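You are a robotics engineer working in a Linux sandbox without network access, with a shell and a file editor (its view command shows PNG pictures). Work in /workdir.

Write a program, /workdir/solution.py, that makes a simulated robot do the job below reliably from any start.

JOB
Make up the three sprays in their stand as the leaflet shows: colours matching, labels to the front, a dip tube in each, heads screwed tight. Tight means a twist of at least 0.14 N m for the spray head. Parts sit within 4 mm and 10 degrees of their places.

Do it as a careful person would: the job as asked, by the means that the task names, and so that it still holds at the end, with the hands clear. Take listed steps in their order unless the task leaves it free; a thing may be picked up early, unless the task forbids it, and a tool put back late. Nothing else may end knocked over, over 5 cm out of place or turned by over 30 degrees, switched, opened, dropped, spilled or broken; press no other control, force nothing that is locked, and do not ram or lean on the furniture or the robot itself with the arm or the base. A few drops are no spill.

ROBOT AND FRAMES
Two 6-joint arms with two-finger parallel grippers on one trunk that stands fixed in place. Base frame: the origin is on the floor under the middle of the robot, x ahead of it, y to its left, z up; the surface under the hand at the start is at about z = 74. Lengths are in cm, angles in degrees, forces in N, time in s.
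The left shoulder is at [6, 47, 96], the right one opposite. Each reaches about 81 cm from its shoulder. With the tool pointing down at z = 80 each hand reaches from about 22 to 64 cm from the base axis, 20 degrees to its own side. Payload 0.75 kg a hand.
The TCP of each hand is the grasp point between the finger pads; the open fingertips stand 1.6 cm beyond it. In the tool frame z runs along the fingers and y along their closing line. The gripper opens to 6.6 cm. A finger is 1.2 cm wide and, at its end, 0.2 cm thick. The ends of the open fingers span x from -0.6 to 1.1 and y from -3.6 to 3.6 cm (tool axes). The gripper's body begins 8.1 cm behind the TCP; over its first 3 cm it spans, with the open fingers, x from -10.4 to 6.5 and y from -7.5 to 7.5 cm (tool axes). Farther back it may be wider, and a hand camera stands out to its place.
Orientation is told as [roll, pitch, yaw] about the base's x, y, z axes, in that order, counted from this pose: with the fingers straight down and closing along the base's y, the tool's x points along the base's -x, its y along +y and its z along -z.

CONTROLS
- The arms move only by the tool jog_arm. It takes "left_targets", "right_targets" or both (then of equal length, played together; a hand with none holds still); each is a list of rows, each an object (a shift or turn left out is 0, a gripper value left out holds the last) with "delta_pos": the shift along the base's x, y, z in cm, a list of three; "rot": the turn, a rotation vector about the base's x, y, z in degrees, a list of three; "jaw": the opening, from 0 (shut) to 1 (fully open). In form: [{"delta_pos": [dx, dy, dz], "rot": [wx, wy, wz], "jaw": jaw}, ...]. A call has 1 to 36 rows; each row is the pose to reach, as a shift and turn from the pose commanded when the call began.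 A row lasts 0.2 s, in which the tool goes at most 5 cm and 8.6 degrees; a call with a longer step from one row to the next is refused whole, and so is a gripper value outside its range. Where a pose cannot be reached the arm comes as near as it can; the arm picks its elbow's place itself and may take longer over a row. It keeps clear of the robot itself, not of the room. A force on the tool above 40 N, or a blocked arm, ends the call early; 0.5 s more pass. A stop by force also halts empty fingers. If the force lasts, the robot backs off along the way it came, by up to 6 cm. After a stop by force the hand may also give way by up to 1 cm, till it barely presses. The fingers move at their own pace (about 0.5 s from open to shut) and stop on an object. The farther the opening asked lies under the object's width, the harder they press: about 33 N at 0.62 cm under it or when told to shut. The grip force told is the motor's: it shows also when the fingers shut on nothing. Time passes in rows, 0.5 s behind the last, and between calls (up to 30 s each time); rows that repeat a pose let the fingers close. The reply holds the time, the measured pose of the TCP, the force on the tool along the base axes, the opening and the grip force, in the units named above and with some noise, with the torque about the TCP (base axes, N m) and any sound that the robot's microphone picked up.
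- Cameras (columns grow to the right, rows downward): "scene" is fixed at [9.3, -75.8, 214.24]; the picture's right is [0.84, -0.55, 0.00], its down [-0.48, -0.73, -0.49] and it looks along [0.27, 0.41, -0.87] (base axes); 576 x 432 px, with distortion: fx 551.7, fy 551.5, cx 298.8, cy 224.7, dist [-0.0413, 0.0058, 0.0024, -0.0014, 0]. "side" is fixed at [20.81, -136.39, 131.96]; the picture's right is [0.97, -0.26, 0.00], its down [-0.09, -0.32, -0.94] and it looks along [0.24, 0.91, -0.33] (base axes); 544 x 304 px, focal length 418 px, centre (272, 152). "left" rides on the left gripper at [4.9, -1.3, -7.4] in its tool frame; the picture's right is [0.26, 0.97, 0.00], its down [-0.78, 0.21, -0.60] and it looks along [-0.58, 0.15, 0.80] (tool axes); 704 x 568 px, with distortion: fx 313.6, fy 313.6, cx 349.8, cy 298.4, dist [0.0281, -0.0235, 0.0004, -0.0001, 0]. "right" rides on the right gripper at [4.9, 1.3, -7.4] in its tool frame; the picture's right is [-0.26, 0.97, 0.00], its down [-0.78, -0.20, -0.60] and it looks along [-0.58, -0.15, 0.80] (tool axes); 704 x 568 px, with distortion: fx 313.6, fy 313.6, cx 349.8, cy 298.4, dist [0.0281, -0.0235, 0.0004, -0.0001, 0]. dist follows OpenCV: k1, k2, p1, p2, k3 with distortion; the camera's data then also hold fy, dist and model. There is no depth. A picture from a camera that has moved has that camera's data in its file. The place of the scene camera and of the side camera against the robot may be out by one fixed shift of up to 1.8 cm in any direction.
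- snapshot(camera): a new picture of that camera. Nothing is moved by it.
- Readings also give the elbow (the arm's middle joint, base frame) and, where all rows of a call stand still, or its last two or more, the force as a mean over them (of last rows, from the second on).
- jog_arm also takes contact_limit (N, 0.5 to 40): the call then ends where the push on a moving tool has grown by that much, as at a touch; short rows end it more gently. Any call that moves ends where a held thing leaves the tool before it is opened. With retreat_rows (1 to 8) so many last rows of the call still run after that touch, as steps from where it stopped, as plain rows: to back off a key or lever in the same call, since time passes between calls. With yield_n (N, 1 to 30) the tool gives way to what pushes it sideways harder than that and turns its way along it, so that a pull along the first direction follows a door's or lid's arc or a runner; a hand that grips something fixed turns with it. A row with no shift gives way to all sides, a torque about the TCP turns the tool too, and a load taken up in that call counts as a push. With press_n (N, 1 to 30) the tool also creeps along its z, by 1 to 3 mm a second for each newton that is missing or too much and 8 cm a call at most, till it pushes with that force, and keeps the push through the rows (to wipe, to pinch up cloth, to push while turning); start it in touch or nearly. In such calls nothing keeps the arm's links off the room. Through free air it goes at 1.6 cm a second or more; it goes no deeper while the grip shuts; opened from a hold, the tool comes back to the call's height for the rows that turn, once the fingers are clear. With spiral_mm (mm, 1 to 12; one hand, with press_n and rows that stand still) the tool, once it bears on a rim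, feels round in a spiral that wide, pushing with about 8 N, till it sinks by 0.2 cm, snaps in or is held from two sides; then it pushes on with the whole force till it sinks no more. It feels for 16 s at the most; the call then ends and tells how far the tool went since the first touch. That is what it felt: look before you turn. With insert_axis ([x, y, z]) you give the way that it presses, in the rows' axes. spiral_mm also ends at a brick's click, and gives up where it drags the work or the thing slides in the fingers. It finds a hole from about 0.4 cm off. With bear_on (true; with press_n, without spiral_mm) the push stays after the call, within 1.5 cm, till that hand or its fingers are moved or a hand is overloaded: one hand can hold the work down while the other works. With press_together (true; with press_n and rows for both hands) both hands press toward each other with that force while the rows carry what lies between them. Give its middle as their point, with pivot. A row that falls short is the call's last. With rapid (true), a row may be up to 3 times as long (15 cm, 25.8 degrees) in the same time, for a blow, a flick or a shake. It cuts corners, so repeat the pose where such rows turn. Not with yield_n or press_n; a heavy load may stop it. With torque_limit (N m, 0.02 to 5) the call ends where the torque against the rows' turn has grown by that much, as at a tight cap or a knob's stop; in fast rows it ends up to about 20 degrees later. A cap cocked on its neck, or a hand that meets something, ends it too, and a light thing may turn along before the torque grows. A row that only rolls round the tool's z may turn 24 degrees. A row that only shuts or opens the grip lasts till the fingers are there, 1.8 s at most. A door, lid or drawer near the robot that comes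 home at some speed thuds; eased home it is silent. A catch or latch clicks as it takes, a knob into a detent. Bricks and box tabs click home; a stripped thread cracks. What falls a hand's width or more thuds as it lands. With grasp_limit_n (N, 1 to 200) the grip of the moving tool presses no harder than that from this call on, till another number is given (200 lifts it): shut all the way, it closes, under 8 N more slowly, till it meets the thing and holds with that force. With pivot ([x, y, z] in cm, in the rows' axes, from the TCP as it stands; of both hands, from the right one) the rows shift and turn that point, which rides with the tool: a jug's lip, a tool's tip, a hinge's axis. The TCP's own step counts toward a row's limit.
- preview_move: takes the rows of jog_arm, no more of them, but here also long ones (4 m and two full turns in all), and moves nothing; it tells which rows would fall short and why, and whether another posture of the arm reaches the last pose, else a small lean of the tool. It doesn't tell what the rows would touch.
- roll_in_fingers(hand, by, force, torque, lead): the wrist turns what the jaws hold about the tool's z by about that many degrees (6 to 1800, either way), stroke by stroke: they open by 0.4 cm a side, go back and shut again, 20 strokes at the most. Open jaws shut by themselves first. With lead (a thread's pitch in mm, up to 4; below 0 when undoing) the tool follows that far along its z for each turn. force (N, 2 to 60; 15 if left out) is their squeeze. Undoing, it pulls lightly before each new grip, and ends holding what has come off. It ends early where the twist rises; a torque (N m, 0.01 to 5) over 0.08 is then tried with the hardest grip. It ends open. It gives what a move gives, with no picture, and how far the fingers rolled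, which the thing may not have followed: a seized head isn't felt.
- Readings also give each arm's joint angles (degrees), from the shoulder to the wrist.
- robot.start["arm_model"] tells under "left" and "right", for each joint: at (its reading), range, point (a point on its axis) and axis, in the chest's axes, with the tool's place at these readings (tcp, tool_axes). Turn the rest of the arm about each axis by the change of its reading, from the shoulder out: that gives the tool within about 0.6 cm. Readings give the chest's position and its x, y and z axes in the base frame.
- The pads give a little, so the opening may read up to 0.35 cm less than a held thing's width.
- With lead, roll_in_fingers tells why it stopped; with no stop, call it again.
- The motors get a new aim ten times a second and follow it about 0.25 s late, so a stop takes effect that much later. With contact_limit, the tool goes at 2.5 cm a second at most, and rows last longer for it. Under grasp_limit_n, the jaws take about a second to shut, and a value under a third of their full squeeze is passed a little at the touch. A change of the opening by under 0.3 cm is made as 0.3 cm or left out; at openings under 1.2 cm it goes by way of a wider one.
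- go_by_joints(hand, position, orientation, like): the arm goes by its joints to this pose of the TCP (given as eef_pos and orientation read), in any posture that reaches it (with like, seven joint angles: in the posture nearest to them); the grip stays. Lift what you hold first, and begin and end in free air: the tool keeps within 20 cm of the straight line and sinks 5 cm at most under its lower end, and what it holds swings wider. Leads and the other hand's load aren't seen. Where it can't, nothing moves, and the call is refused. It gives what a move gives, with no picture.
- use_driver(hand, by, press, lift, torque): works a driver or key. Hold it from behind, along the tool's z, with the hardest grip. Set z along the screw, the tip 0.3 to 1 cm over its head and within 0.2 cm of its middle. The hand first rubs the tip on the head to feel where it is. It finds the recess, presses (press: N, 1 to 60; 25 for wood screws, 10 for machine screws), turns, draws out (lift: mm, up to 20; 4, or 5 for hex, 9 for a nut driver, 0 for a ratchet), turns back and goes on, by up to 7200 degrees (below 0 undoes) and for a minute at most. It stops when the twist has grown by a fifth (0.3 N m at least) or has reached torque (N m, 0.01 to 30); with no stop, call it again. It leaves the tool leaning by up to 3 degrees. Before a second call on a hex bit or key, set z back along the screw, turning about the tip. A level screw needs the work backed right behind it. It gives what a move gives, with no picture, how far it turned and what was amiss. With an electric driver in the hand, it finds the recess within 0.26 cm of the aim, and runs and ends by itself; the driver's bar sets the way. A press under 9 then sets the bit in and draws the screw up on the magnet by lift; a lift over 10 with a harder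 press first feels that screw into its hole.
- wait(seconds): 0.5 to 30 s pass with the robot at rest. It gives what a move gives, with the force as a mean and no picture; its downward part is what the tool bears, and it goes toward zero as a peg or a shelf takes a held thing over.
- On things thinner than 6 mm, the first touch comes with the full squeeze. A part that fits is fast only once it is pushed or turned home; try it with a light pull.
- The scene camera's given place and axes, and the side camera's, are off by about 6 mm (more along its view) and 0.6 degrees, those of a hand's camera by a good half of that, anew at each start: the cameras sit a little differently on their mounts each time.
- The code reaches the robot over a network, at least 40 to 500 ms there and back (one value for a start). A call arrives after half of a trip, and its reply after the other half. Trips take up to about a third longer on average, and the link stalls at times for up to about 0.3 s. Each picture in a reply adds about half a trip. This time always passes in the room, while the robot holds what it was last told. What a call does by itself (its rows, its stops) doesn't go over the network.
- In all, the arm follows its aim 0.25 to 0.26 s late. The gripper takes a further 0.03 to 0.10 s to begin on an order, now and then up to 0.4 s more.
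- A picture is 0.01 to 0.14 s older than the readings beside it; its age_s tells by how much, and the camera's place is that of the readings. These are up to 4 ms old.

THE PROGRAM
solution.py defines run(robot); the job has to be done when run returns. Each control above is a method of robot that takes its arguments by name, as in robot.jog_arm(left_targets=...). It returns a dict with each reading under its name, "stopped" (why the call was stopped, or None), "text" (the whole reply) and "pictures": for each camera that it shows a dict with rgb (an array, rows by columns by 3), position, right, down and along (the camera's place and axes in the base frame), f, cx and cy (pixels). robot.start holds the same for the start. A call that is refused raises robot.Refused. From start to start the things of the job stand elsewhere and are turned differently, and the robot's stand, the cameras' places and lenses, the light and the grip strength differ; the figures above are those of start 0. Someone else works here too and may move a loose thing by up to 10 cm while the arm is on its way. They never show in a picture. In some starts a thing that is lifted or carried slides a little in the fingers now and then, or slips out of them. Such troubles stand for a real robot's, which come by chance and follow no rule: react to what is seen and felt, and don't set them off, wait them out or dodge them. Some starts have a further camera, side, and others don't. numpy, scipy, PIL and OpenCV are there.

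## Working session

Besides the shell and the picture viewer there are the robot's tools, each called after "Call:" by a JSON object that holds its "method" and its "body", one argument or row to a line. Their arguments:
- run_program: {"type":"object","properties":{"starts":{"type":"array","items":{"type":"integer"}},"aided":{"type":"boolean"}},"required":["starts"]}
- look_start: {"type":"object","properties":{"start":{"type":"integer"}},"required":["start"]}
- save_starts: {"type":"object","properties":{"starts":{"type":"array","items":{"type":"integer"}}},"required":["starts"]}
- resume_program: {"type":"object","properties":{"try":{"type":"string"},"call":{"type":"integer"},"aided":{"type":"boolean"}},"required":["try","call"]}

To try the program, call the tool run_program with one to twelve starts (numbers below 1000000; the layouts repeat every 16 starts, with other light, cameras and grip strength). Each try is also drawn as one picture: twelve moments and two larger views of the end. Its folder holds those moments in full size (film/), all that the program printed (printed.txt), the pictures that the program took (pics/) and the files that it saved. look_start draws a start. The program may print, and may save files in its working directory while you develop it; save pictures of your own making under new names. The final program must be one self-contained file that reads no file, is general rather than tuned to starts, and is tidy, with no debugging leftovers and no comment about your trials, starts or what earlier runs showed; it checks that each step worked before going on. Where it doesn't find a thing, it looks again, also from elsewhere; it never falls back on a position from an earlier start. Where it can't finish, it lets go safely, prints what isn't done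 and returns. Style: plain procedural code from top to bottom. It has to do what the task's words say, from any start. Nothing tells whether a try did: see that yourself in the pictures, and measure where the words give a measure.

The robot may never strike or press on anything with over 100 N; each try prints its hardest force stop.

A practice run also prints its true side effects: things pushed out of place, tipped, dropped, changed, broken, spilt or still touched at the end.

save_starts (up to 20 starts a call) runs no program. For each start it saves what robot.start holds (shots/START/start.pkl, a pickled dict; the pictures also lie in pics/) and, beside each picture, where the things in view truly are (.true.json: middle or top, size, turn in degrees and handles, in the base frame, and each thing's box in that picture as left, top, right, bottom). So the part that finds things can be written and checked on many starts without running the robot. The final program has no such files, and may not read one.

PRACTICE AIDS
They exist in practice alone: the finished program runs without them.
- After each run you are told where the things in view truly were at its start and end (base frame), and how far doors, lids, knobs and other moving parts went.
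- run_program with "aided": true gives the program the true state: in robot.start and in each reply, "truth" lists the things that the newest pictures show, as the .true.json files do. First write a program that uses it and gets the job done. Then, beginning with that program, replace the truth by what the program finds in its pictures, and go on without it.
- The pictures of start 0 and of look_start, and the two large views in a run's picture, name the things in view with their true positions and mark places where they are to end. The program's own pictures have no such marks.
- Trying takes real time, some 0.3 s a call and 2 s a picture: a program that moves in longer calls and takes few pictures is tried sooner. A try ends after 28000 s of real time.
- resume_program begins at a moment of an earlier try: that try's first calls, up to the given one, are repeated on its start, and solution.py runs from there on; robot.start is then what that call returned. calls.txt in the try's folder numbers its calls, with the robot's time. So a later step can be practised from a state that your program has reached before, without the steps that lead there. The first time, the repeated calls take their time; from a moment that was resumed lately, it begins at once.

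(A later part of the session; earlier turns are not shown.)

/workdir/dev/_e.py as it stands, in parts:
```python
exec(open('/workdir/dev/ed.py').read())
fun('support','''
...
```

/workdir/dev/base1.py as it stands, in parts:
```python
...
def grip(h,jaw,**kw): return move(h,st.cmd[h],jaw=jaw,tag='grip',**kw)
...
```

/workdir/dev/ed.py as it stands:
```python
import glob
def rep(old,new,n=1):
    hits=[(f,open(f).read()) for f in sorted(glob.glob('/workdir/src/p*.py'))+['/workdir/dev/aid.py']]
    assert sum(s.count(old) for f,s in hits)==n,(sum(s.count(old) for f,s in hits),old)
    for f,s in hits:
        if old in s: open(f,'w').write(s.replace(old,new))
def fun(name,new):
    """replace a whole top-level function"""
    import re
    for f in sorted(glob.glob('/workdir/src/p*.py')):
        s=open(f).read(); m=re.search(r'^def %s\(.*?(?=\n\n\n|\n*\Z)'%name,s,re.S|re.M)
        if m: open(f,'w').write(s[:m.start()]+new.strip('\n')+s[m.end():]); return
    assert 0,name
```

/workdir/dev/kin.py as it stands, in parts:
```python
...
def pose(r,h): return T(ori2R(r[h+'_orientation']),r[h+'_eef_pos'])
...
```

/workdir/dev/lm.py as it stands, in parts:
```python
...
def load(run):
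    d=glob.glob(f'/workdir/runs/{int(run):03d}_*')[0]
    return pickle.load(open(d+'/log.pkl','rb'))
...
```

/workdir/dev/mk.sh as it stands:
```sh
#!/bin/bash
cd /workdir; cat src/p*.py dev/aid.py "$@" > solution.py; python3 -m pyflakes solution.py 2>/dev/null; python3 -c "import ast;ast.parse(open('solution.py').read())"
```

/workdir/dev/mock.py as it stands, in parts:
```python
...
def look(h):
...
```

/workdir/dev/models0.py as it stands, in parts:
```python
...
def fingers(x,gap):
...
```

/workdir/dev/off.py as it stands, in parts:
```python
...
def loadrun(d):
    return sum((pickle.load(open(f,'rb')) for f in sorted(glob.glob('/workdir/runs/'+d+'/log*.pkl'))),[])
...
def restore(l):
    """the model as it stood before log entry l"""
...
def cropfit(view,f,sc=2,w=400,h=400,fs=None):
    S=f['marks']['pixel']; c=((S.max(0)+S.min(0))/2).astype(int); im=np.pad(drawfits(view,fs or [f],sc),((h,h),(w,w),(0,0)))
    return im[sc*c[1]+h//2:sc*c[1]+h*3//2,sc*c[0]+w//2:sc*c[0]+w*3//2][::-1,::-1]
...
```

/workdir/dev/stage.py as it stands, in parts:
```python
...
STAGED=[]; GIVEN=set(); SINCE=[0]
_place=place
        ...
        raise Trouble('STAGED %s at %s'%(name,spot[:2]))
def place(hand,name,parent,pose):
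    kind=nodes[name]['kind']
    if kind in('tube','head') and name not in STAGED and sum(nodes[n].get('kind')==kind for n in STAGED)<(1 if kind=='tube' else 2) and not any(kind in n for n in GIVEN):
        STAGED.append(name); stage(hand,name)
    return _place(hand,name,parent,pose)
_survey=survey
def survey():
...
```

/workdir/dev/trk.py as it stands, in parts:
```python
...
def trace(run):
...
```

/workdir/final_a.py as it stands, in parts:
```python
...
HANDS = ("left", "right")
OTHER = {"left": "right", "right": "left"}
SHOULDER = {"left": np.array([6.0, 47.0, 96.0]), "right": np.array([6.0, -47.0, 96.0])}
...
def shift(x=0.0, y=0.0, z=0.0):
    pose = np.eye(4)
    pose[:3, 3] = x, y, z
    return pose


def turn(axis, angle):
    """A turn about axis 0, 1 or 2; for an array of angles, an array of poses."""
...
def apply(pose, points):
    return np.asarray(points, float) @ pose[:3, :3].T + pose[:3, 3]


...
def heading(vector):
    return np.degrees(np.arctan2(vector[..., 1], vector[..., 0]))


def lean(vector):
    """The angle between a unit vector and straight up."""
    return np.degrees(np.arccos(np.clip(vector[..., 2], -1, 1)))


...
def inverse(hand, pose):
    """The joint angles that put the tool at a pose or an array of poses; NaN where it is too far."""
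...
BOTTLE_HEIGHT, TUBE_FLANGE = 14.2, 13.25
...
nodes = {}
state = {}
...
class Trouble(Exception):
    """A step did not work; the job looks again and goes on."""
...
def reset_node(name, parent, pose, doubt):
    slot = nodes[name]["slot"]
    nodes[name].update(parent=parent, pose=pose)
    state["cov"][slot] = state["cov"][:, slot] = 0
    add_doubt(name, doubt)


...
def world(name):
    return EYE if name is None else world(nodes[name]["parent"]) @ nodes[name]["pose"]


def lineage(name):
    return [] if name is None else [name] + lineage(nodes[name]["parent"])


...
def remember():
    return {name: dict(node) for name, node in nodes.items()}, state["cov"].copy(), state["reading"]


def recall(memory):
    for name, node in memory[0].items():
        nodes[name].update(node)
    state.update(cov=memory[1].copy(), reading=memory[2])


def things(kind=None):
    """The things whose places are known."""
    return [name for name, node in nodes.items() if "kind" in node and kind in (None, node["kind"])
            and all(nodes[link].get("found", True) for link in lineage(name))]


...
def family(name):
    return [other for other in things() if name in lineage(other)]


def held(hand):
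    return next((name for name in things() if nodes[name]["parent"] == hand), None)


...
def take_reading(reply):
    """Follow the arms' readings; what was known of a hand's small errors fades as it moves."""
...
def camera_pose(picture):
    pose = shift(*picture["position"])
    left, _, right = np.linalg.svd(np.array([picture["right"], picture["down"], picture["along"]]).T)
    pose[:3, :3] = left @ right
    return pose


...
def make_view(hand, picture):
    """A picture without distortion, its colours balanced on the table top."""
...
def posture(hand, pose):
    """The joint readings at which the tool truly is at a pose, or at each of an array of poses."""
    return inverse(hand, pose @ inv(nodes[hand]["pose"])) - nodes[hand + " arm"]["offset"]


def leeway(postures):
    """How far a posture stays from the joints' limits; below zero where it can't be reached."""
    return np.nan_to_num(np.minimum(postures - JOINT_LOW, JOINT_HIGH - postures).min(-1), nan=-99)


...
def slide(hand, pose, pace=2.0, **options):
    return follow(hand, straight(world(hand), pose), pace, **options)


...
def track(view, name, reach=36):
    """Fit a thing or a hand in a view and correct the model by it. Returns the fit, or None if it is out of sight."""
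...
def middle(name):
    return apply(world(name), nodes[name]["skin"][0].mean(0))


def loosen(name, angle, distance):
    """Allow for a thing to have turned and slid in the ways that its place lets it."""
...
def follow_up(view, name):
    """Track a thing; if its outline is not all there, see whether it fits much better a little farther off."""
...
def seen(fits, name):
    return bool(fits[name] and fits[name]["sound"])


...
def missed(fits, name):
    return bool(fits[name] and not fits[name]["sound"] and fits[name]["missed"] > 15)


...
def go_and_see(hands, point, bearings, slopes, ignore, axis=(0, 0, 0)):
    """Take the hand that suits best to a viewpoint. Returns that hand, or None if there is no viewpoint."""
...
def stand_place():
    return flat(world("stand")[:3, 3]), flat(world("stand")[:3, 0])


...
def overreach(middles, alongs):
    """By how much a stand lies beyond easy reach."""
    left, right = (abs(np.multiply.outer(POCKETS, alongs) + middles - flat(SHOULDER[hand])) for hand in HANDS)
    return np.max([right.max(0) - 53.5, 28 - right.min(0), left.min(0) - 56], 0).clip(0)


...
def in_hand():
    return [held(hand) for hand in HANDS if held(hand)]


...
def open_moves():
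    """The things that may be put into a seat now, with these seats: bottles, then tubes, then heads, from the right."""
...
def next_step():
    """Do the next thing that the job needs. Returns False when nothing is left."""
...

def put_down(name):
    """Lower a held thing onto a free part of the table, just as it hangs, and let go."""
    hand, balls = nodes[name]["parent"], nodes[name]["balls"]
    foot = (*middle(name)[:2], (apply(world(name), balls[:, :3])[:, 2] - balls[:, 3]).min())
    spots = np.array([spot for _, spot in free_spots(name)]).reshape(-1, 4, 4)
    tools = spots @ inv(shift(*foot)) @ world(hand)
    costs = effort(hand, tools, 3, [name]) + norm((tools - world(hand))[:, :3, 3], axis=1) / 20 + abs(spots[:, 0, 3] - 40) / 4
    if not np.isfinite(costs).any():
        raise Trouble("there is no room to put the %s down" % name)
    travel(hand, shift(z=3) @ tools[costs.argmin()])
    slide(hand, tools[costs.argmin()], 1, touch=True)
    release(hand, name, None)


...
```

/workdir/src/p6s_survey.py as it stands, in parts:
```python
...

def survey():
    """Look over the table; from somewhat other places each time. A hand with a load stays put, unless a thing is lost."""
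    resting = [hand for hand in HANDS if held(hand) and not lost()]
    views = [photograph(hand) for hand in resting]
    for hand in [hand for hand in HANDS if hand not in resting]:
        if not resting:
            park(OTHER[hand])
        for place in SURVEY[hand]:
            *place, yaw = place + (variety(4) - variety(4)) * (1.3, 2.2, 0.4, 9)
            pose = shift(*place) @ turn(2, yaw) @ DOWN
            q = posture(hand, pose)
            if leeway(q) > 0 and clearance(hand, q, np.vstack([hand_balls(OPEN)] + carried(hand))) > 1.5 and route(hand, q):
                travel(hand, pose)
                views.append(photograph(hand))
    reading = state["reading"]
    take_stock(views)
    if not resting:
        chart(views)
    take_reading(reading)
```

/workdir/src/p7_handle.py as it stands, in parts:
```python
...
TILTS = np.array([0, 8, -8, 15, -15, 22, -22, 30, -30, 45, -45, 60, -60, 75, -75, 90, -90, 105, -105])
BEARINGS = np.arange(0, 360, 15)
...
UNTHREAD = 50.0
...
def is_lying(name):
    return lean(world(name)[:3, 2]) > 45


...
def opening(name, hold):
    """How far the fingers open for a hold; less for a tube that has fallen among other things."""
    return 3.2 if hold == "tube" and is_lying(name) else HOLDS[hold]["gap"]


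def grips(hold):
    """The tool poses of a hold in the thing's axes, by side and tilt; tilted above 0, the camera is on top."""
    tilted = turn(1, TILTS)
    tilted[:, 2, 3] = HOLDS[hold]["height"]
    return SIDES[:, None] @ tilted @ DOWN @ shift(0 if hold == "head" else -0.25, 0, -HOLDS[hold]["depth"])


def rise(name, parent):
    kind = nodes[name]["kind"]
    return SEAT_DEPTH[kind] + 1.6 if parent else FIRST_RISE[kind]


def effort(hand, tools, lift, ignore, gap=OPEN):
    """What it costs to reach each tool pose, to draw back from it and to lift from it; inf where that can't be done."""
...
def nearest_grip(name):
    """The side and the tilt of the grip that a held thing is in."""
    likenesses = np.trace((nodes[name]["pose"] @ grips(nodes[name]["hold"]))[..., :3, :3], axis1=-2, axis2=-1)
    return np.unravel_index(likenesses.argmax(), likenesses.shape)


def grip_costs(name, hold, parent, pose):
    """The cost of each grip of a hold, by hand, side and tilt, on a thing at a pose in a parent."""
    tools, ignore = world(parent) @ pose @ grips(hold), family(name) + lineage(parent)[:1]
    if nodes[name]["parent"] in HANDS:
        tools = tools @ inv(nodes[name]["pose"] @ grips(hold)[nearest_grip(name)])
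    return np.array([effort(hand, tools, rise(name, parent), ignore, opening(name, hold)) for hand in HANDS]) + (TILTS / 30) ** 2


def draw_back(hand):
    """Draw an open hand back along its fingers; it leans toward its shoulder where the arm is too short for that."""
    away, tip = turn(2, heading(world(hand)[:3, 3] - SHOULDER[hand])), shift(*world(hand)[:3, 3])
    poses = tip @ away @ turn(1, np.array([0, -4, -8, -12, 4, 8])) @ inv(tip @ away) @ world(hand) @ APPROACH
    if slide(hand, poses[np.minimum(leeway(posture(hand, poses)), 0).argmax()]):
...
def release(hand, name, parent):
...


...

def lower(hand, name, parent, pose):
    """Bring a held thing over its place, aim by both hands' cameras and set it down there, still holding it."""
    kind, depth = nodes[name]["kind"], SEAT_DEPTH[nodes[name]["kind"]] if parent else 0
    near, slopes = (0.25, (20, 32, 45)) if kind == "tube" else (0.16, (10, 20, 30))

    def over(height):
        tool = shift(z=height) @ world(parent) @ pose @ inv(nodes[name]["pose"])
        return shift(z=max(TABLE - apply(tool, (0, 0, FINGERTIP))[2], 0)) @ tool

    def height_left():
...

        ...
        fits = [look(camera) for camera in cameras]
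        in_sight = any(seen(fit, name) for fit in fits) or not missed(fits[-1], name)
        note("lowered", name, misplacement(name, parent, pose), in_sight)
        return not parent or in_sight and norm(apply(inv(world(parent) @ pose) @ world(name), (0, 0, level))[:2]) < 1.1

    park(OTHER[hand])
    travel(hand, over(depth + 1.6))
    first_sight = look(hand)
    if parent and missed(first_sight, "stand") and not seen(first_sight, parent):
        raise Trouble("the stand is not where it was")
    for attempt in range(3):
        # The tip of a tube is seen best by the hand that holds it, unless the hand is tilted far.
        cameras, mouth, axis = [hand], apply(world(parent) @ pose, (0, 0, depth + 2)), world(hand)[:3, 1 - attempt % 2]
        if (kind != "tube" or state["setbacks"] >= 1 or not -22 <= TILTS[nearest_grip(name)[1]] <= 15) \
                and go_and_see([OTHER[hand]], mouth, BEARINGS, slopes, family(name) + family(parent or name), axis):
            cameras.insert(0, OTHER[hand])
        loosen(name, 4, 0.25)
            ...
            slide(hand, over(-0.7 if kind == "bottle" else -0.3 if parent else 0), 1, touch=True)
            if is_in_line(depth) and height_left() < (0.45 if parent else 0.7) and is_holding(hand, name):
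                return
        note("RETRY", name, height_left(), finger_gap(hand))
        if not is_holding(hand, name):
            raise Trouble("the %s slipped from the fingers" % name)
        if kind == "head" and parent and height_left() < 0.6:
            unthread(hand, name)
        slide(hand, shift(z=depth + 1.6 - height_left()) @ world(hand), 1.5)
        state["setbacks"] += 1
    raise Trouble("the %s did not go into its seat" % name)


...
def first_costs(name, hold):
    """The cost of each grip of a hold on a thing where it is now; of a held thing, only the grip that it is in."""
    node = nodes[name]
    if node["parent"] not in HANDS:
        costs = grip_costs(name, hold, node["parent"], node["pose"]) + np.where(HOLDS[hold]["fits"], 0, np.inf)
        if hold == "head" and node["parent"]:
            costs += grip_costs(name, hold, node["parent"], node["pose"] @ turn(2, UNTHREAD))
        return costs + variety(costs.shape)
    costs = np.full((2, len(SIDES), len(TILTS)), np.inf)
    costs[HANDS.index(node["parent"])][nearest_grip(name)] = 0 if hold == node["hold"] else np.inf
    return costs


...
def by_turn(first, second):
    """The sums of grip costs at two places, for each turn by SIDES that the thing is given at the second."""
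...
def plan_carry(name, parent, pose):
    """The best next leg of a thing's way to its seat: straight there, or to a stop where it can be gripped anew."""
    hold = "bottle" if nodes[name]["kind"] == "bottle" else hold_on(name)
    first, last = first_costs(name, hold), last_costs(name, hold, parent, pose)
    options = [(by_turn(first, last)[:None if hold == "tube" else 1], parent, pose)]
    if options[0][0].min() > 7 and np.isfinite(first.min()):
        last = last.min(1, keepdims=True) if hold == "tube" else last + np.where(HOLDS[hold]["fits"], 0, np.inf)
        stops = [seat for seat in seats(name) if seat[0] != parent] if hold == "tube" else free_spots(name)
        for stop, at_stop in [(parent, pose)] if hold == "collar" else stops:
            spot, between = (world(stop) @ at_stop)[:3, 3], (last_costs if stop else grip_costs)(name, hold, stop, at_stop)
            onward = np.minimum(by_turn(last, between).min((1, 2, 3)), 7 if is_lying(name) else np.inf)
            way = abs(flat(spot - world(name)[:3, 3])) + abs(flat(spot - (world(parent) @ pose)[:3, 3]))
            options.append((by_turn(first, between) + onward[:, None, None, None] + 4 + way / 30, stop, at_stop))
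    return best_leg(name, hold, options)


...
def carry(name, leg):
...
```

View /workdir/m.png

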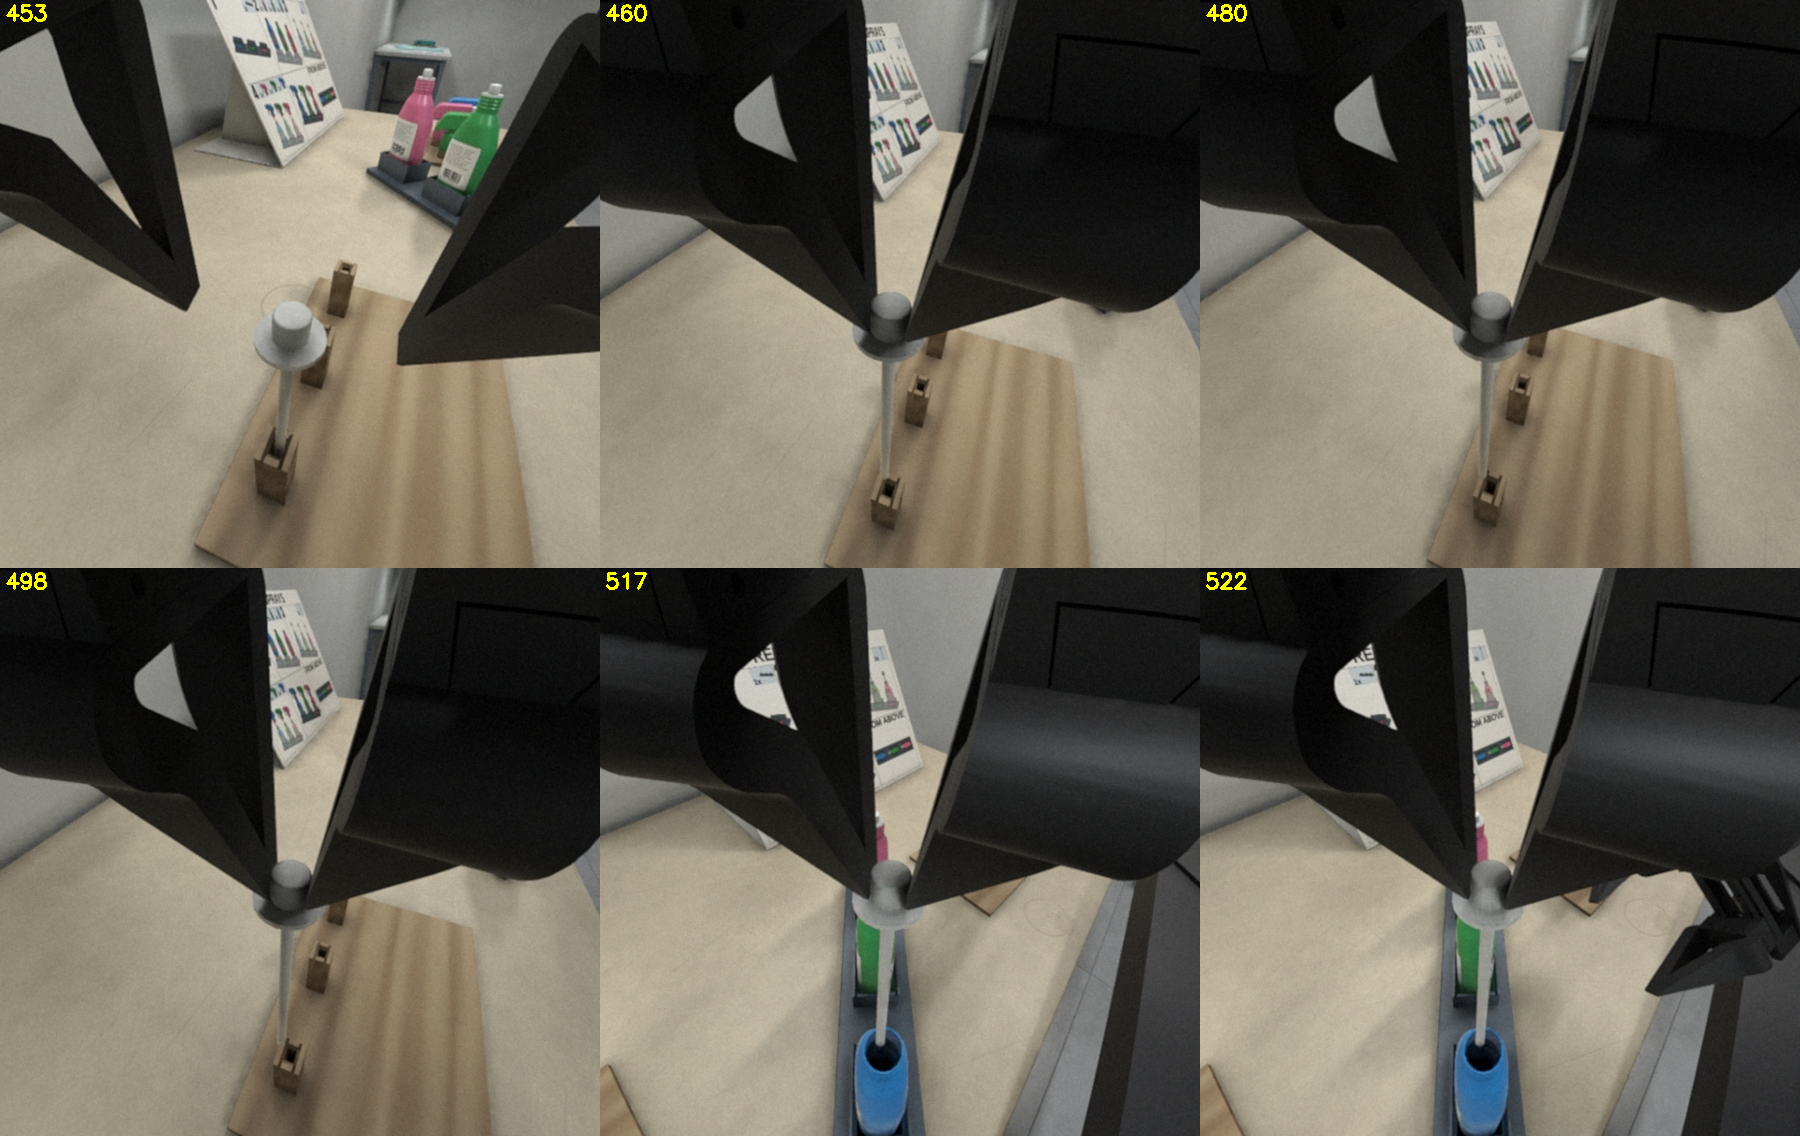

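```bash
cd /workdir && cat > /tmp/r156.py <<'E'
exec(open('/workdir/dev/off.py').read())
import json
L=loadrun('024_start124')
l=[l for l in L if l['tag']=='pick' and l['cam']=='left'][-1]
def P_(n):
    p=json.load(open('/workdir/runs/026_start156/pics/%s_left.json'%n)); p['rgb']=np.ascontiguousarray(cv2.imread('/workdir/runs/026_start156/pics/%s_left.png'%n)[...,::-1]); return p
ims=[]
for dx in (0,.15,-.15):
  restore(l); n=held('left'); 
  for m in things():
    if m!=n: nodes[m]['found']=False
  p=P_('460'); tool=camera_pose(p)@inv(nodes['left camera']['pose']); q=inverse('left',tool)
  r=dict(state['reading']); r['left_joint angles']=[q[0],q[1],0,*q[2:]]; take_reading(r)
  up=inv(world('left'))[:3,2]; tilt=np.degrees(np.arctan2(up[0],-up[2])); k=abs(TILTS-tilt).argmin(); print('tilt',tilt,TILTS[k],q)
  reset_node(n,'left',shift(dx)@inv(grips('tube')[0,k]),(1,1,10,.1,.1,.1)); loosen(n,1.5,.15)
  for pn in('460','463','480','498'):
    v=make_view('left',P_(pn)); m=remember(); f0=track(v,n); recall(m); f=follow_up(v,n)
    print(pn,[(int(g['good']),round(g['missed']),round(g['weakest'],2)) for g in(f0,f)],TILTS[nearest_grip(n)[1]],nodes[n]['pose'][:3,3]); loosen(n,4,.25)
    if dx==0: ims.append(cropfit(v,f,2,300,560))
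cv2.imwrite('/workdir/m.png',np.hstack(ims)[...,::-1])
E
python3 /tmp/r156.py
```

```text
tilt -14.113514068993414 -15 [ 11.75  27.08  69.25  13.21  80.65 -81.6 ]
460 [(72, 32, np.float64(0.1)), (90, 18, np.float64(0.57))] -8 [ 2.52 -0.14 15.08]
463 [(101, 14, np.float64(0.56)), (101, 14, np.float64(0.56))] -8 [ 2.84 -0.21 14.98]
480 [(96, 17, np.float64(0.51)), (96, 17, np.float64(0.51))] -8 [ 2.89 -0.13 14.99]
498 [(101, 14, np.float64(0.54)), (101, 14, np.float64(0.54))] -8 [ 2.86 -0.05 14.99]
tilt -14.113514068993414 -15 [ 11.75  27.08  69.25  13.21  80.65 -81.6 ]
460 [(69, 35, np.float64(0.18)), (89, 18, np.float64(0.57))] -8 [ 2.52 -0.14 15.08]
463 [(100, 16, np.float64(0.55)), (100, 16, np.float64(0.55))] -8 [ 2.84 -0.21 14.97]
480 [(96, 18, np.float64(0.51)), (96, 18, np.float64(0.51))] -8 [ 2.89 -0.13 14.98]
498 [(101, 14, np.float64(0.54)), (101, 14, np.float64(0.54))] -8 [ 2.86 -0.05 15.  ]
tilt -14.113514068993414 -15 [ 11.75  27.08  69.25  13.21  80.65 -81.6 ]
460 [(68, 34, np.float64(0.07)), (89, 18, np.float64(0.57))] -8 [ 2.52 -0.14 15.09]
463 [(100, 16, np.float64(0.55)), (100, 16, np.float64(0.55))] -8 [ 2.84 -0.21 14.99]
480 [(96, 17, np.float64(0.52)), (96, 17, np.float64(0.52))] -8 [ 2.89 -0.13 14.99]
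498 [(102, 14, np.float64(0.54)), (102, 14, np.float64(0.54))] -8 [ 2.86 -0.05 15.  ]
```

View /workdir/m.png

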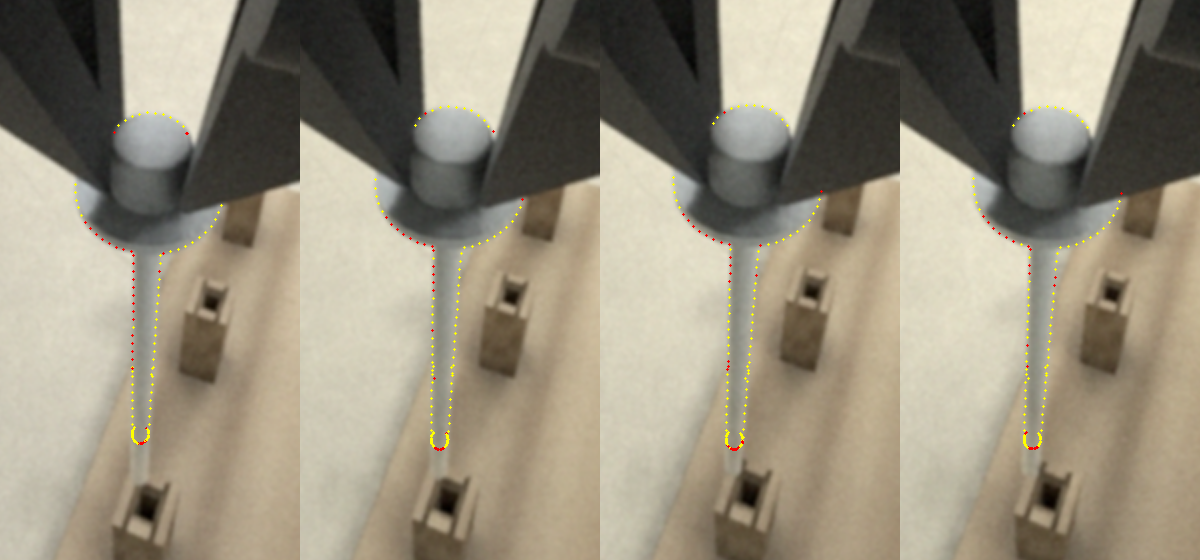

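```bash
cd /workdir && cat > /tmp/e5.py <<'E'
exec(open('/workdir/dev/ed.py').read())
rep('''def put_down(name):''','''def check_hold(name):
    """See with the other hand's camera how a held thing hangs between the fingers."""
    hand = nodes[name]["parent"]
    if go_and_see([OTHER[hand]], middle(name), BEARINGS, (20, 32, 45), family(name), world(hand)[:3, 1]):
        loosen(name, 4, 0.25)
        look(OTHER[hand])


def put_down(name):''')
rep('''            survey()
            before = steps
''','''            survey()
            for name in in_hand():
                check_hold(name)
            before = steps
''')
rep('''    if parent and missed(first_sight, "stand") and not seen(first_sight, parent):''','''    if parent and missed(first_sight, "stand") and first_sight["stand"]["share"] < 0.35 and not seen(first_sight, parent):''')
rep('''            costs += grip_costs(name, hold, node["parent"], node["pose"] @ turn(2, UNTHREAD))
''','''            costs += grip_costs(name, hold, node["parent"], node["pose"] @ turn(2, UNTHREAD))
        if hold == "tube":
            # At these tilts the camera would see the tube end on.
            costs += 8 * np.isin(TILTS, (22, 30))
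''')
E
python3 /tmp/e5.py; cat > /tmp/t5.py <<'E'
exec(open('/workdir/dev/mock.py').read())
for r in sorted(glob.glob('/workdir/runs/024_*')):
    L=loadrun(r.split('/')[-1]); o=[]
    for l in [l for l in L if l['tag']=='pick']:
        restore(l); state['looks']=0; h=l['cam']; n=held(h)
        if 'tube' not in n or h!='left': continue
        g=go_and_see([OTHER[h]], middle(n), BEARINGS, (20, 32, 45), family(n), world(h)[:3, 1])
        C=world(OTHER[h]+' camera'); o.append('%d:%s'%(middle(n)[1],'%.1f'%abs(C[:3,2]@world(h)[:3,1]) if g else 'none'))
        # how much swing does the plan bear?
        restore(l); p0=nodes[n]['pose']; s=''
        mv=[m for m in open_moves() if m[0]==n][0]
        for a in (-15,-10,-6,-3,3,6,10,15):
            nodes[n]['pose']=shift(z=1)@turn(1,a)@shift(z=-1)@p0; s+='+' if np.isfinite(plan_carry(*mv)[0]) else '-'
        o[-1]+=' '+s
    print(r[-3:],o,flush=True)
E
python3 /tmp/t5.py
```

```text
124 ['16:0.4 ++++++++', '23:0.5 ++++++++', '31:0.8 ++++++++']
125 ['16:0.5 ++++++++', '23:1.0 ++++++++', '30:0.6 ++++++++']
126 ['21:1.0 --++++++', '28:0.6 --++++++', '35:0.6 --++++++']
127 ['15:0.3 ++++++-+', '22:0.4 ++++++++', '29:0.7 ++++++-+']
128 ['11:0.2 --++++++', '18:0.9 --++++++', '26:1.0 --++++++']
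129 ['24:0.7 ---+++++', '17:1.0 ---+++++', '31:0.4 ---+++++']
130 ['11:0.6 --++++++', '18:0.4 --++++++']
131 ['21:1.0 ---+++++', '28:0.7 ---+++++', '35:0.8 ---+++++']
132 ['23:0.3 ++++++++', '30:0.4 ++++++++', '38:0.6 ++++++++']
133 ['19:0.7 +++++--+', '26:0.9 -+++++++', '34:0.6 -+++++++']
134 ['16:0.5 --++++++', '23:0.4 -+++++++', '30:0.8 -+++++++']
135 ['10:0.5 ---+++++', '17:0.9 ---+++++', '24:0.8 ---+++++']
```

```bash
cd /workdir && cat > /tmp/e6.py <<'E'
exec(open('/workdir/dev/ed.py').read())
rep('''def lower(hand, name, parent, pose):''','''def way_out(hand, name, seat, depth, height):
    """The move that takes a held thing out of its seat by a height. Where the arm is too short, a tube slants toward it."""
    mouth = shift(*apply(seat, (0, 0, depth))) @ turn(2, heading(SHOULDER[hand] - seat[:3, 3]))
    slants = np.linspace(0, 0.8 if depth == TUBE_FLANGE else 0, 5)
    tops, moves = (mouth @ turn(1, slants * z) @ inv(mouth) @ shift(z=z) for z in (depth + 1.6, height))
    return moves[np.minimum(leeway(posture(hand, tops @ seat @ inv(nodes[name]["pose"]))), 0).argmax()]


def lower(hand, name, parent, pose):''')
rep('''    def over(height):
        tool = shift(z=height) @ world(parent) @ pose @ inv(nodes[name]["pose"])
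''','''    def raised(height):
        return way_out(hand, name, world(parent) @ pose, depth, height)

    def over(height):
        tool = raised(height) @ world(parent) @ pose @ inv(nodes[name]["pose"])
''')
rep('''        slide(hand, shift(z=depth + 1.6 - height_left()) @ world(hand), 1.5)
''','''        slide(hand, raised(depth + 1.6) @ inv(raised(height_left())) @ world(hand), 1.5)
''')
fun('grip_costs','''
def grip_costs(name, hold, parent, pose):
    """The cost of each grip of a hold, by hand, side and tilt, on a thing at a pose in a parent."""
    tools, ignore = world(parent) @ pose @ grips(hold), family(name) + lineage(parent)[:1]
    lifts = [(rise(name, parent), 0)]
    if nodes[name]["parent"] in HANDS:
        tools = tools @ inv(nodes[name]["pose"] @ grips(hold)[nearest_grip(name)])
        # A tube that has swung in the fingers may have to go in at a slant, which takes little more reach than its seat does.
        lifts += [(4, 10)] * (hold == "tube")
    costs = [[effort(hand, tools, lift, ignore, opening(name, hold)) + extra for hand in HANDS] for lift, extra in lifts]
    return np.min(costs, 0) + (TILTS / 30) ** 2
''')
E
python3 /tmp/e6.py; cat > /tmp/t6.py <<'E'
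exec(open('/workdir/dev/mock.py').read())
def note(*a): pass
_wo=way_out; SL=[0]
def way_out(*a):
    m=_wo(*a); SL[0]=max(SL[0],lean(m[:3,2])); return m
for r in sorted(glob.glob('/workdir/runs/024_*'))[int(sys.argv[1])::2]+sorted(glob.glob('/workdir/runs/025_start13[6-9]'))[int(sys.argv[1])::2]:
    L=loadrun(r.split('/')[-1]); o=[]; done=set()
    for l in [l for l in L if l['tag']=='pick']:
        restore(l); state['looks']=0; h=l['cam']; n=held(h)
        if (nodes[n]['kind'],h) in done or 'bottle' in n: continue
        done.add((nodes[n]['kind'],h)); s=''
        for a in (-25,-15,-10,-6,6,10,15,25):
            restore(l); mv=[m for m in open_moves() if m[0]==n][0]; SL[0]=0
            nodes[n]['pose']=shift(z=1)@turn(1,a)@shift(z=-1)@nodes[n]['pose']
            try: leg=plan_carry(*mv); carry(n,leg); s+=' %s%.0f'%((leg[4] or 'T')[0],SL[0])
            except Trouble as e: s+=' ['+str(e)[:14]+']'
        o.append(n[-6:]+h[0]+s)
    print(r[-3:],o,flush=True)
E
export OMP_NUM_THREADS=1; python3 /tmp/t6.py 0 > /tmp/a.txt & python3 /tmp/t6.py 1 > /tmp/b.txt; wait; sort /tmp/a.txt /tmp/b.txt
```

```text
124 ['tube 1l g0 b0 b0 b0 b0 b0 b0 b0', 'tube 1r p0 p0 p0 p0 p0 p0 p0 p0', 'k headr p0 p0 p0 p0 p0 p0 p0 T0']
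125 ['tube 3l g0 b0 b0 b0 b0 b0 b0 b0', 'tube 3r p0 p0 p0 p0 p0 p0 p0 p0', 'k headr p0 p0 p0 p0 p0 p0 p0 T0']
126 ['tube 1l b6 b6 b3 b0 b0 b0 b0 b0', 'tube 1r p0 b0 p0 p0 p0 p0 p0 p0', 'k headr T0 T0 p0 p0 p0 p0 p0 T0']
127 ['tube 1l g0 b0 b0 b0 b0 b3 b0 b0', 'tube 1r p0 p0 p0 p0 p0 p0 p0 p0', 'k headr p0 p0 p0 p0 p0 p0 p0 T0']
128 ['tube 3l b6 b3 b0 b0 b0 b0 b0 g0', 'tube 3r p0 p0 p0 p0 p0 p0 p0 p0', 'k headr p0 p0 p0 p0 p0 p0 p0 T0']
129 ['tube 2l b0 b6 b3 b3 b0 b0 b0 g0', 'tube 2r p0 p0 p0 p0 p0 p0 p0 p0', 'k headr p0 p0 p0 p0 p0 p0 p0 T0']
130 ['tube 3r p0 p0 p0 p0 p0 p0 p0 p0', 'tube 2l b9 b6 b3 b0 b0 b0 b0 g0', 'k headr p0 p0 p0 p0 p0 p0 p0 T0']
131 ['tube 1l b0 b6 b6 b3 b0 b0 b0 g0', 'tube 1r p0 p0 p0 p0 p0 p0 p0 p0', 'k headr p0 p0 p0 p0 p0 p0 p0 T0']
132 ['tube 3l p0 g6 g3 g0 g0 g0 g0 b0', 'tube 3r b0 b0 b0 b0 b0 b0 b0 b0', 'e headr b0 b0 b0 b0 b0 b0 b0 T0']
133 ['tube 2l b0 b0 b0 b0 b3 b3 b0 b0', 'tube 2r p0 p0 p0 p0 p0 p0 p0 p0', 'k headr p0 p0 p0 p0 p0 p0 p0 T0']
134 ['tube 3l b0 b3 b3 b0 b0 b0 b0 g0', 'tube 3r p0 p0 p0 p0 p0 p0 p0 p0', 'k headr p0 p0 p0 p0 p0 p0 p0 T0']
135 ['tube 3l b3 b6 b6 b3 b0 b0 b0 b0', 'tube 3r p0 p0 p0 p0 p0 p0 p0 p0', 'k headr p0 p0 p0 p0 p0 p0 p0 T0']
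136 ['tube 1l b9 b6 b3 b0 b0 b0 b0 b0', 'tube 2r p0 g0 p0 p0 p0 p0 p0 p0', 'k headr p0 p0 p0 p0 p0 p0 p0 T0']
137 ['tube 2l p6 p6 p3 p0 p0 p0 p0 p0', 'tube 3r b0 b0 b0 b0 b0 b0 b0 b0', 'e headr b0 b0 b0 b0 b0 b0 b0 T0']
138 ['tube 1l b3 b6 b3 b3 b0 b0 b0 b0', 'tube 2r p0 g0 p0 p0 p0 p0 p0 p0', 'k headr T0 p0 p0 p0 p0 p0 p0 T0']
139 ['tube 3l p3 p9 p6 p3 p0 p0 p0 g0', 'tube 2r b0 b0 b0 b0 b0 b0 b0 b0', 'e headr b0 b0 b0 b0 b0 b0 b0 T0']
```

```bash
cd /workdir && grep -H -A14 'head to None' runs/02[1-5]*/notes.txt | grep -A1 'placed .* head \[' | cut -c1-190 | head -12; cat > /tmp/t7.py <<'E'
exec(open('/workdir/dev/mock.py').read())
def note(*a): pass
for r in (sorted(glob.glob('/workdir/runs/024_*'))+sorted(glob.glob('/workdir/runs/025_start13[6-9]')))[int(sys.argv[1])::2]:
    L=loadrun(r.split('/')[-1]); o=[]
    for l in [l for l in L if l['tag'].startswith('pick')]:
        restore(l); state['looks']=0; h=l['cam']; n=held(h)
        if 'bottle' not in n or overreach(*stand_place())>2: continue
        s=''
        for a in (-50,-25,-10,10,25,50):
            restore(l); mv=[m for m in open_moves() if m[0]==n]
            if not mv: continue
            nodes[n]['pose']=shift(z=1)@turn(1,a)@shift(z=-1)@nodes[n]['pose']
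            try: leg=plan_carry(*mv[0]); carry(n,leg); s+='%s'%((leg[4] or ('L' if leg[5][2,2]<.5 else 'T'))[0])
            except Trouble as e: s+='['+str(e)[:14]+']'
        o.append(n[0]+h[0]+nodes[n]['hold'][2]+' '+s)
    print(r[-3:],o,flush=True)
E
export OMP_NUM_THREADS=1; python3 /tmp/t7.py 0 > /tmp/a.txt & python3 /tmp/t7.py 1 > /tmp/b.txt; wait; sort /tmp/a.txt /tmp/b.txt
```

```text
runs/021_start68/notes.txt-c677 t977 placed green head [-0.21 -0.19 -0.21 -0.11  0.09  0.02]
runs/021_start68/notes.txt-        true [51.2, -13.1, 77.5] y-106.0 t0 z[74.0, 81.0] | est-true [ 1.15 -0.01  0.02] y0.8 t0.3
Still running in the background as job /tmp/bash_jobs.1000/f9f5400f3650 (pid 9850).
```

```bash
sort /tmp/a.txt /tmp/b.txt
```

```text
124 ['plt TTTTTT', 'prt TTsssT', 'glt TTTsTT', 'blt TTsssT']
125 ['plt TTTTTT', 'prt TTsssT', 'glt TTsTTT', 'blt TTsssT']
126 ['plt TTTTTT', 'prt TTsssT', 'glt TTTTTT', 'grt TTsssT', 'blt TTssTT']
127 ['plt TTTTTT', 'prt TssssT', 'glt TTsTTT', 'blt TTsssT']
128 ['plt T[no hand can br]TTTT', 'prt TTsssT', 'glt TTTTTT', 'grt TTTssT', 'blt TTssTT']
129 ['plt TTTTTT', 'prt TTsssT', 'glt TTTTTT', 'blt TssTTT']
130 ['plt T[no hand can br][no hand can br]TTT', 'prt TssssT', 'glt TTTTTT', 'grt TssssT', 'brt TTsssT']
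131 ['plt TTTTTT', 'prt TTsssT', 'gld [no hand can br]LLLL[no hand can br]', 'glt TTTTTT', 'grt TTsssT', 'blt TTssTT']
132 []
133 ['plt TTTTTT', 'prt TTsssT', 'glt TTTTTT', 'bld [no hand can br]LLLL[no hand can br]', 'blt TTTTss', 'blt TsssTT']
134 ['plt TTTTTT', 'prt TTsssT', 'glt TTTTTT', 'brt TssTTT']
135 ['plt TTTTTT', 'prt TTsssT', 'glt TTTTTT', 'grt TTsssT', 'blt TTssTT']
136 ['plt TTTTTT', 'prt TTTssT', 'glt TTTTTT', 'grt TTTssT', 'blt TTsTTT']
137 ['blt TTTTTT', 'brt TTTsss', 'glt TTTTTT', 'grt TTTsss', 'prt sTTTT[no hand can br]', 'prt TTsssT']
138 ['plt TTTTTT', 'prt TTTssT', 'glt TTTTTT', 'blt TTTTss', 'blt TTssTT']
139 ['blt TTTTTT', 'brt TTsssT', 'glt TTTTTT', 'plt TTssTT']
```

```bash
cd /workdir && cat > /tmp/e7.py <<'E'
exec(open('/workdir/dev/ed.py').read())
rep('''            onward = np.minimum(by_turn(last, between).min((1, 2, 3)), 7 if is_lying(name) else np.inf)
''','''            onward = np.minimum(by_turn(last, between).min((1, 2, 3)), detour)
''')
rep('''        for stop, at_stop in [(parent, pose)] if hold == "collar" else stops:
''','''        detour = 7 if is_lying(name) else 20 if nodes[name]["parent"] in HANDS else np.inf
        for stop, at_stop in [(parent, pose)] if hold == "collar" else stops:
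''')
E
python3 /tmp/e7.py; python3 - <<'E'
s=open('/workdir/dev/stage.py').read()
a=s.index('def place(hand,name,parent,pose):'); b=s.index('_survey=survey')
s=s[:a]+'''COUNT={'tube':0,'head':0}; MODE={}
_pick=pick
def pick(hand,name,hold,grip):
    if name not in MODE and hold in COUNT:
        COUNT[hold]+=1; MODE[name]=COUNT[hold]
        if hold=='tube' and MODE[name]<3:
            G=grips('tube')[:,0]; g=G[np.trace((inv(grip)@G)[:,:3,:3],axis1=1,axis2=2).argmax()]
            if np.isfinite(effort(hand,(world(name)@g)[None],7,[name])[0]): grip=g; note('STAGED upright grip')
    _pick(hand,name,hold,grip)
def place(hand,name,parent,pose):
    kind=nodes[name]['kind']; mode=MODE.get(name,0)
    if mode: MODE[name]=0
    if kind=='tube' and mode==2: raise Trouble('STAGED pause')
    if kind=='head' and mode==1 and parent:
        for a in(40,-40,70,-70,25,-25):
            if effort(hand,(world(parent)@pose@turn(2,a)@inv(nodes[name]['pose']))[None],3,[name,parent])[0]<4:
                note('STAGED wrong yaw',a); lower(hand,name,parent,pose@turn(2,a)); release(hand,name,parent); look(hand); note('placed',name); return
    if (kind,mode) in(('tube',3),('head',2)): STAGED.append(name); stage(hand,name)
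    return _place(hand,name,parent,pose)
_wo=way_out
def way_out(*a):
    m=_wo(*a)
    if a[-1]>14.8 and lean(m[:3,2])>1 and 'slant' not in NOTES[-1]: note('slant %.0f'%lean(m[:3,2]))
    return m
_il=is_lifted
def is_lifted(b,o):
    r=_il(b,o); note('placed',b,'is_lifted',r); return r
'''+s[b:]
open('/workdir/dev/stage2.py','w').write(s)
E
dev/mk.sh dev/stage2.py; cat > /tmp/t8.py <<'E'
exec(open('/workdir/dev/mock.py').read())
exec(open('/workdir/dev/stage2.py').read())
def note(*a):
    NOTES.append(str(a))
    if a[0] not in('lowered','stroke'): print(*a)
def stage(*a): pass
restore(pickle.load(open('/workdir/dev/w_1.pkl','rb'))); state['looks']=0
for i in range(60):
    try:
        if not next_step(): break
    except Trouble as e:
        print('TROUBLE',e)
        for n in in_hand(): check_hold(n)
E
python3 /tmp/t8.py 2>&1 | cut -c1-150 | tail -42
```

```text
pull right 1 9 [51.2  -7.48] to [35.2  -7.48] yaw -96 cost 13.5 left 0.0 tilt 22
pulled [-0.  0. -0.] [-10.7, -11.4, -7.9] 4.9 None
pull right 1 4 [35.2  -7.48] to [ 30.96 -11.72] yaw -96 cost 4.5 left 0.0 tilt 0
pulled [-0.  0. -0.] [-10.7, -11.4, -7.9] 4.9 None
carry pink bottle left bottle to None [44. -2.] cost 8.2 tilt -22
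placed pink bottle [ 0.   -0.    0.23 -0.01 -0.05 -0.01]
carry pink bottle right bottle to stand [11.2  0. ] cost 1.1 tilt -15
placed pink bottle [-0.   -0.   -0.01 -0.    0.   -0.01]
carry green bottle left bottle to stand [0. 0.] cost 3.1 tilt 22
placed green bottle [ 0.   -0.    0.08 -0.   -0.   -0.01]
carry blue bottle left bottle to stand [-11.2   0. ] cost 0.1 tilt 0
placed blue bottle [ 0.   -0.   -0.06 -0.    0.   -0.01]
carry dip tube 3 left tube to blue bottle [0. 0.] cost 8.6 tilt -15
placed dip tube 3 [ 0. -0. -0. -0. -0. -0.]
carry dip tube 3 right tube to pink bottle [0. 0.] cost 1.1 tilt -15
placed dip tube 3 [-0.  0. -0. -0.  0. -0.]
carry dip tube 1 left tube to blue bottle [0. 0.] cost 8.3 tilt -15
TROUBLE STAGED pause
carry dip tube 1 left tube to blue bottle [0. 0.] cost 7.9 tilt -15
placed dip tube 1 [ 0. -0.  0. -0. -0. -0.]
carry dip tube 1 right tube to green bottle [0. 0.] cost 1.1 tilt -15
placed dip tube 1 [ 0. -0. -0. -0. -0. -0.]
carry dip tube 2 left tube to blue bottle [0. 0.] cost 1.2 tilt -15
placed dip tube 2 [-0.  0. -0.  0.  0. -0.]
carry pink head right head to pink bottle [0. 0.] cost 0.5 tilt 0
STAGED wrong yaw 40
placed pink head
carry pink head right head to pink bottle [0. 0.] cost 0.0 tilt 0
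placed pink bottle is_lifted False
placed pink head [-0.    0.   -8.01  0.    0.   -0.01] True False False
carry green head right head to green bottle [0. 0.] cost 0.0 tilt 0
placed green head [ 0.   -0.   -7.91 -0.   -0.   -0.01] True False False
carry blue head right head to blue bottle [0. 0.] cost 0.2 tilt 0
placed blue head [ 0.   -0.01 -8.07 -0.    0.   -0.01] True False False
```

```bash
cd /workdir && python3 - <<'E'
s=open('/workdir/dev/stage2.py').read()
a=s.index("            G=grips('tube')[:,0]"); b=s.index("    _pick(hand,name,hold,grip)")
s=s[:a]+'''            for k in(0,1 if grip[2,0]>0 else 2):
                G=grips('tube')[:,k]; g=G[np.trace((inv(grip)@G)[:,:3,:3],axis1=1,axis2=2).argmax()]
                if np.isfinite(effort(hand,(world(name)@g)[None],7,[name])[0]): grip=g; note('STAGED grip',TILTS[k]); break
'''+s[b:]
open('/workdir/dev/stage2.py','w').write(s)
E
dev/mk.sh dev/stage2.py; for k in 1 7; do sed "s/w_1.pkl/w_$k.pkl/" /tmp/t8.py > /tmp/t9.py; python3 /tmp/t9.py 2>&1 | cut -c1-150 | grep 'tube\|STAGED\|slant\|TROU\|Err' | grep -v placed; done
```

```text
carry dip tube 3 left tube to blue bottle [0. 0.] cost 8.6 tilt -15
STAGED grip -8
carry dip tube 3 right tube to pink bottle [0. 0.] cost 1.1 tilt -15
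carry dip tube 1 left tube to blue bottle [0. 0.] cost 8.3 tilt -15
TROUBLE STAGED pause
carry dip tube 1 left tube to blue bottle [0. 0.] cost 7.9 tilt -15
carry dip tube 1 right tube to green bottle [0. 0.] cost 1.1 tilt -15
carry dip tube 2 left tube to blue bottle [0. 0.] cost 1.2 tilt -15
STAGED wrong yaw 40
carry dip tube 3 left tube to blue bottle [0. 0.] cost 7.8 tilt -22
STAGED grip 0
slant 9
carry dip tube 3 right tube to pink bottle [0. 0.] cost 0.0 tilt 0
carry dip tube 2 left tube to blue bottle [0. 0.] cost 7.6 tilt -22
STAGED grip 0
TROUBLE STAGED pause
carry dip tube 2 left tube to blue bottle [0. 0.] cost 17.2 tilt 0
slant 9
carry dip tube 2 right tube to green bottle [0. 0.] cost 0.0 tilt 0
carry dip tube 1 left tube to blue bottle [0. 0.] cost 2.3 tilt -22
STAGED wrong yaw 40
```

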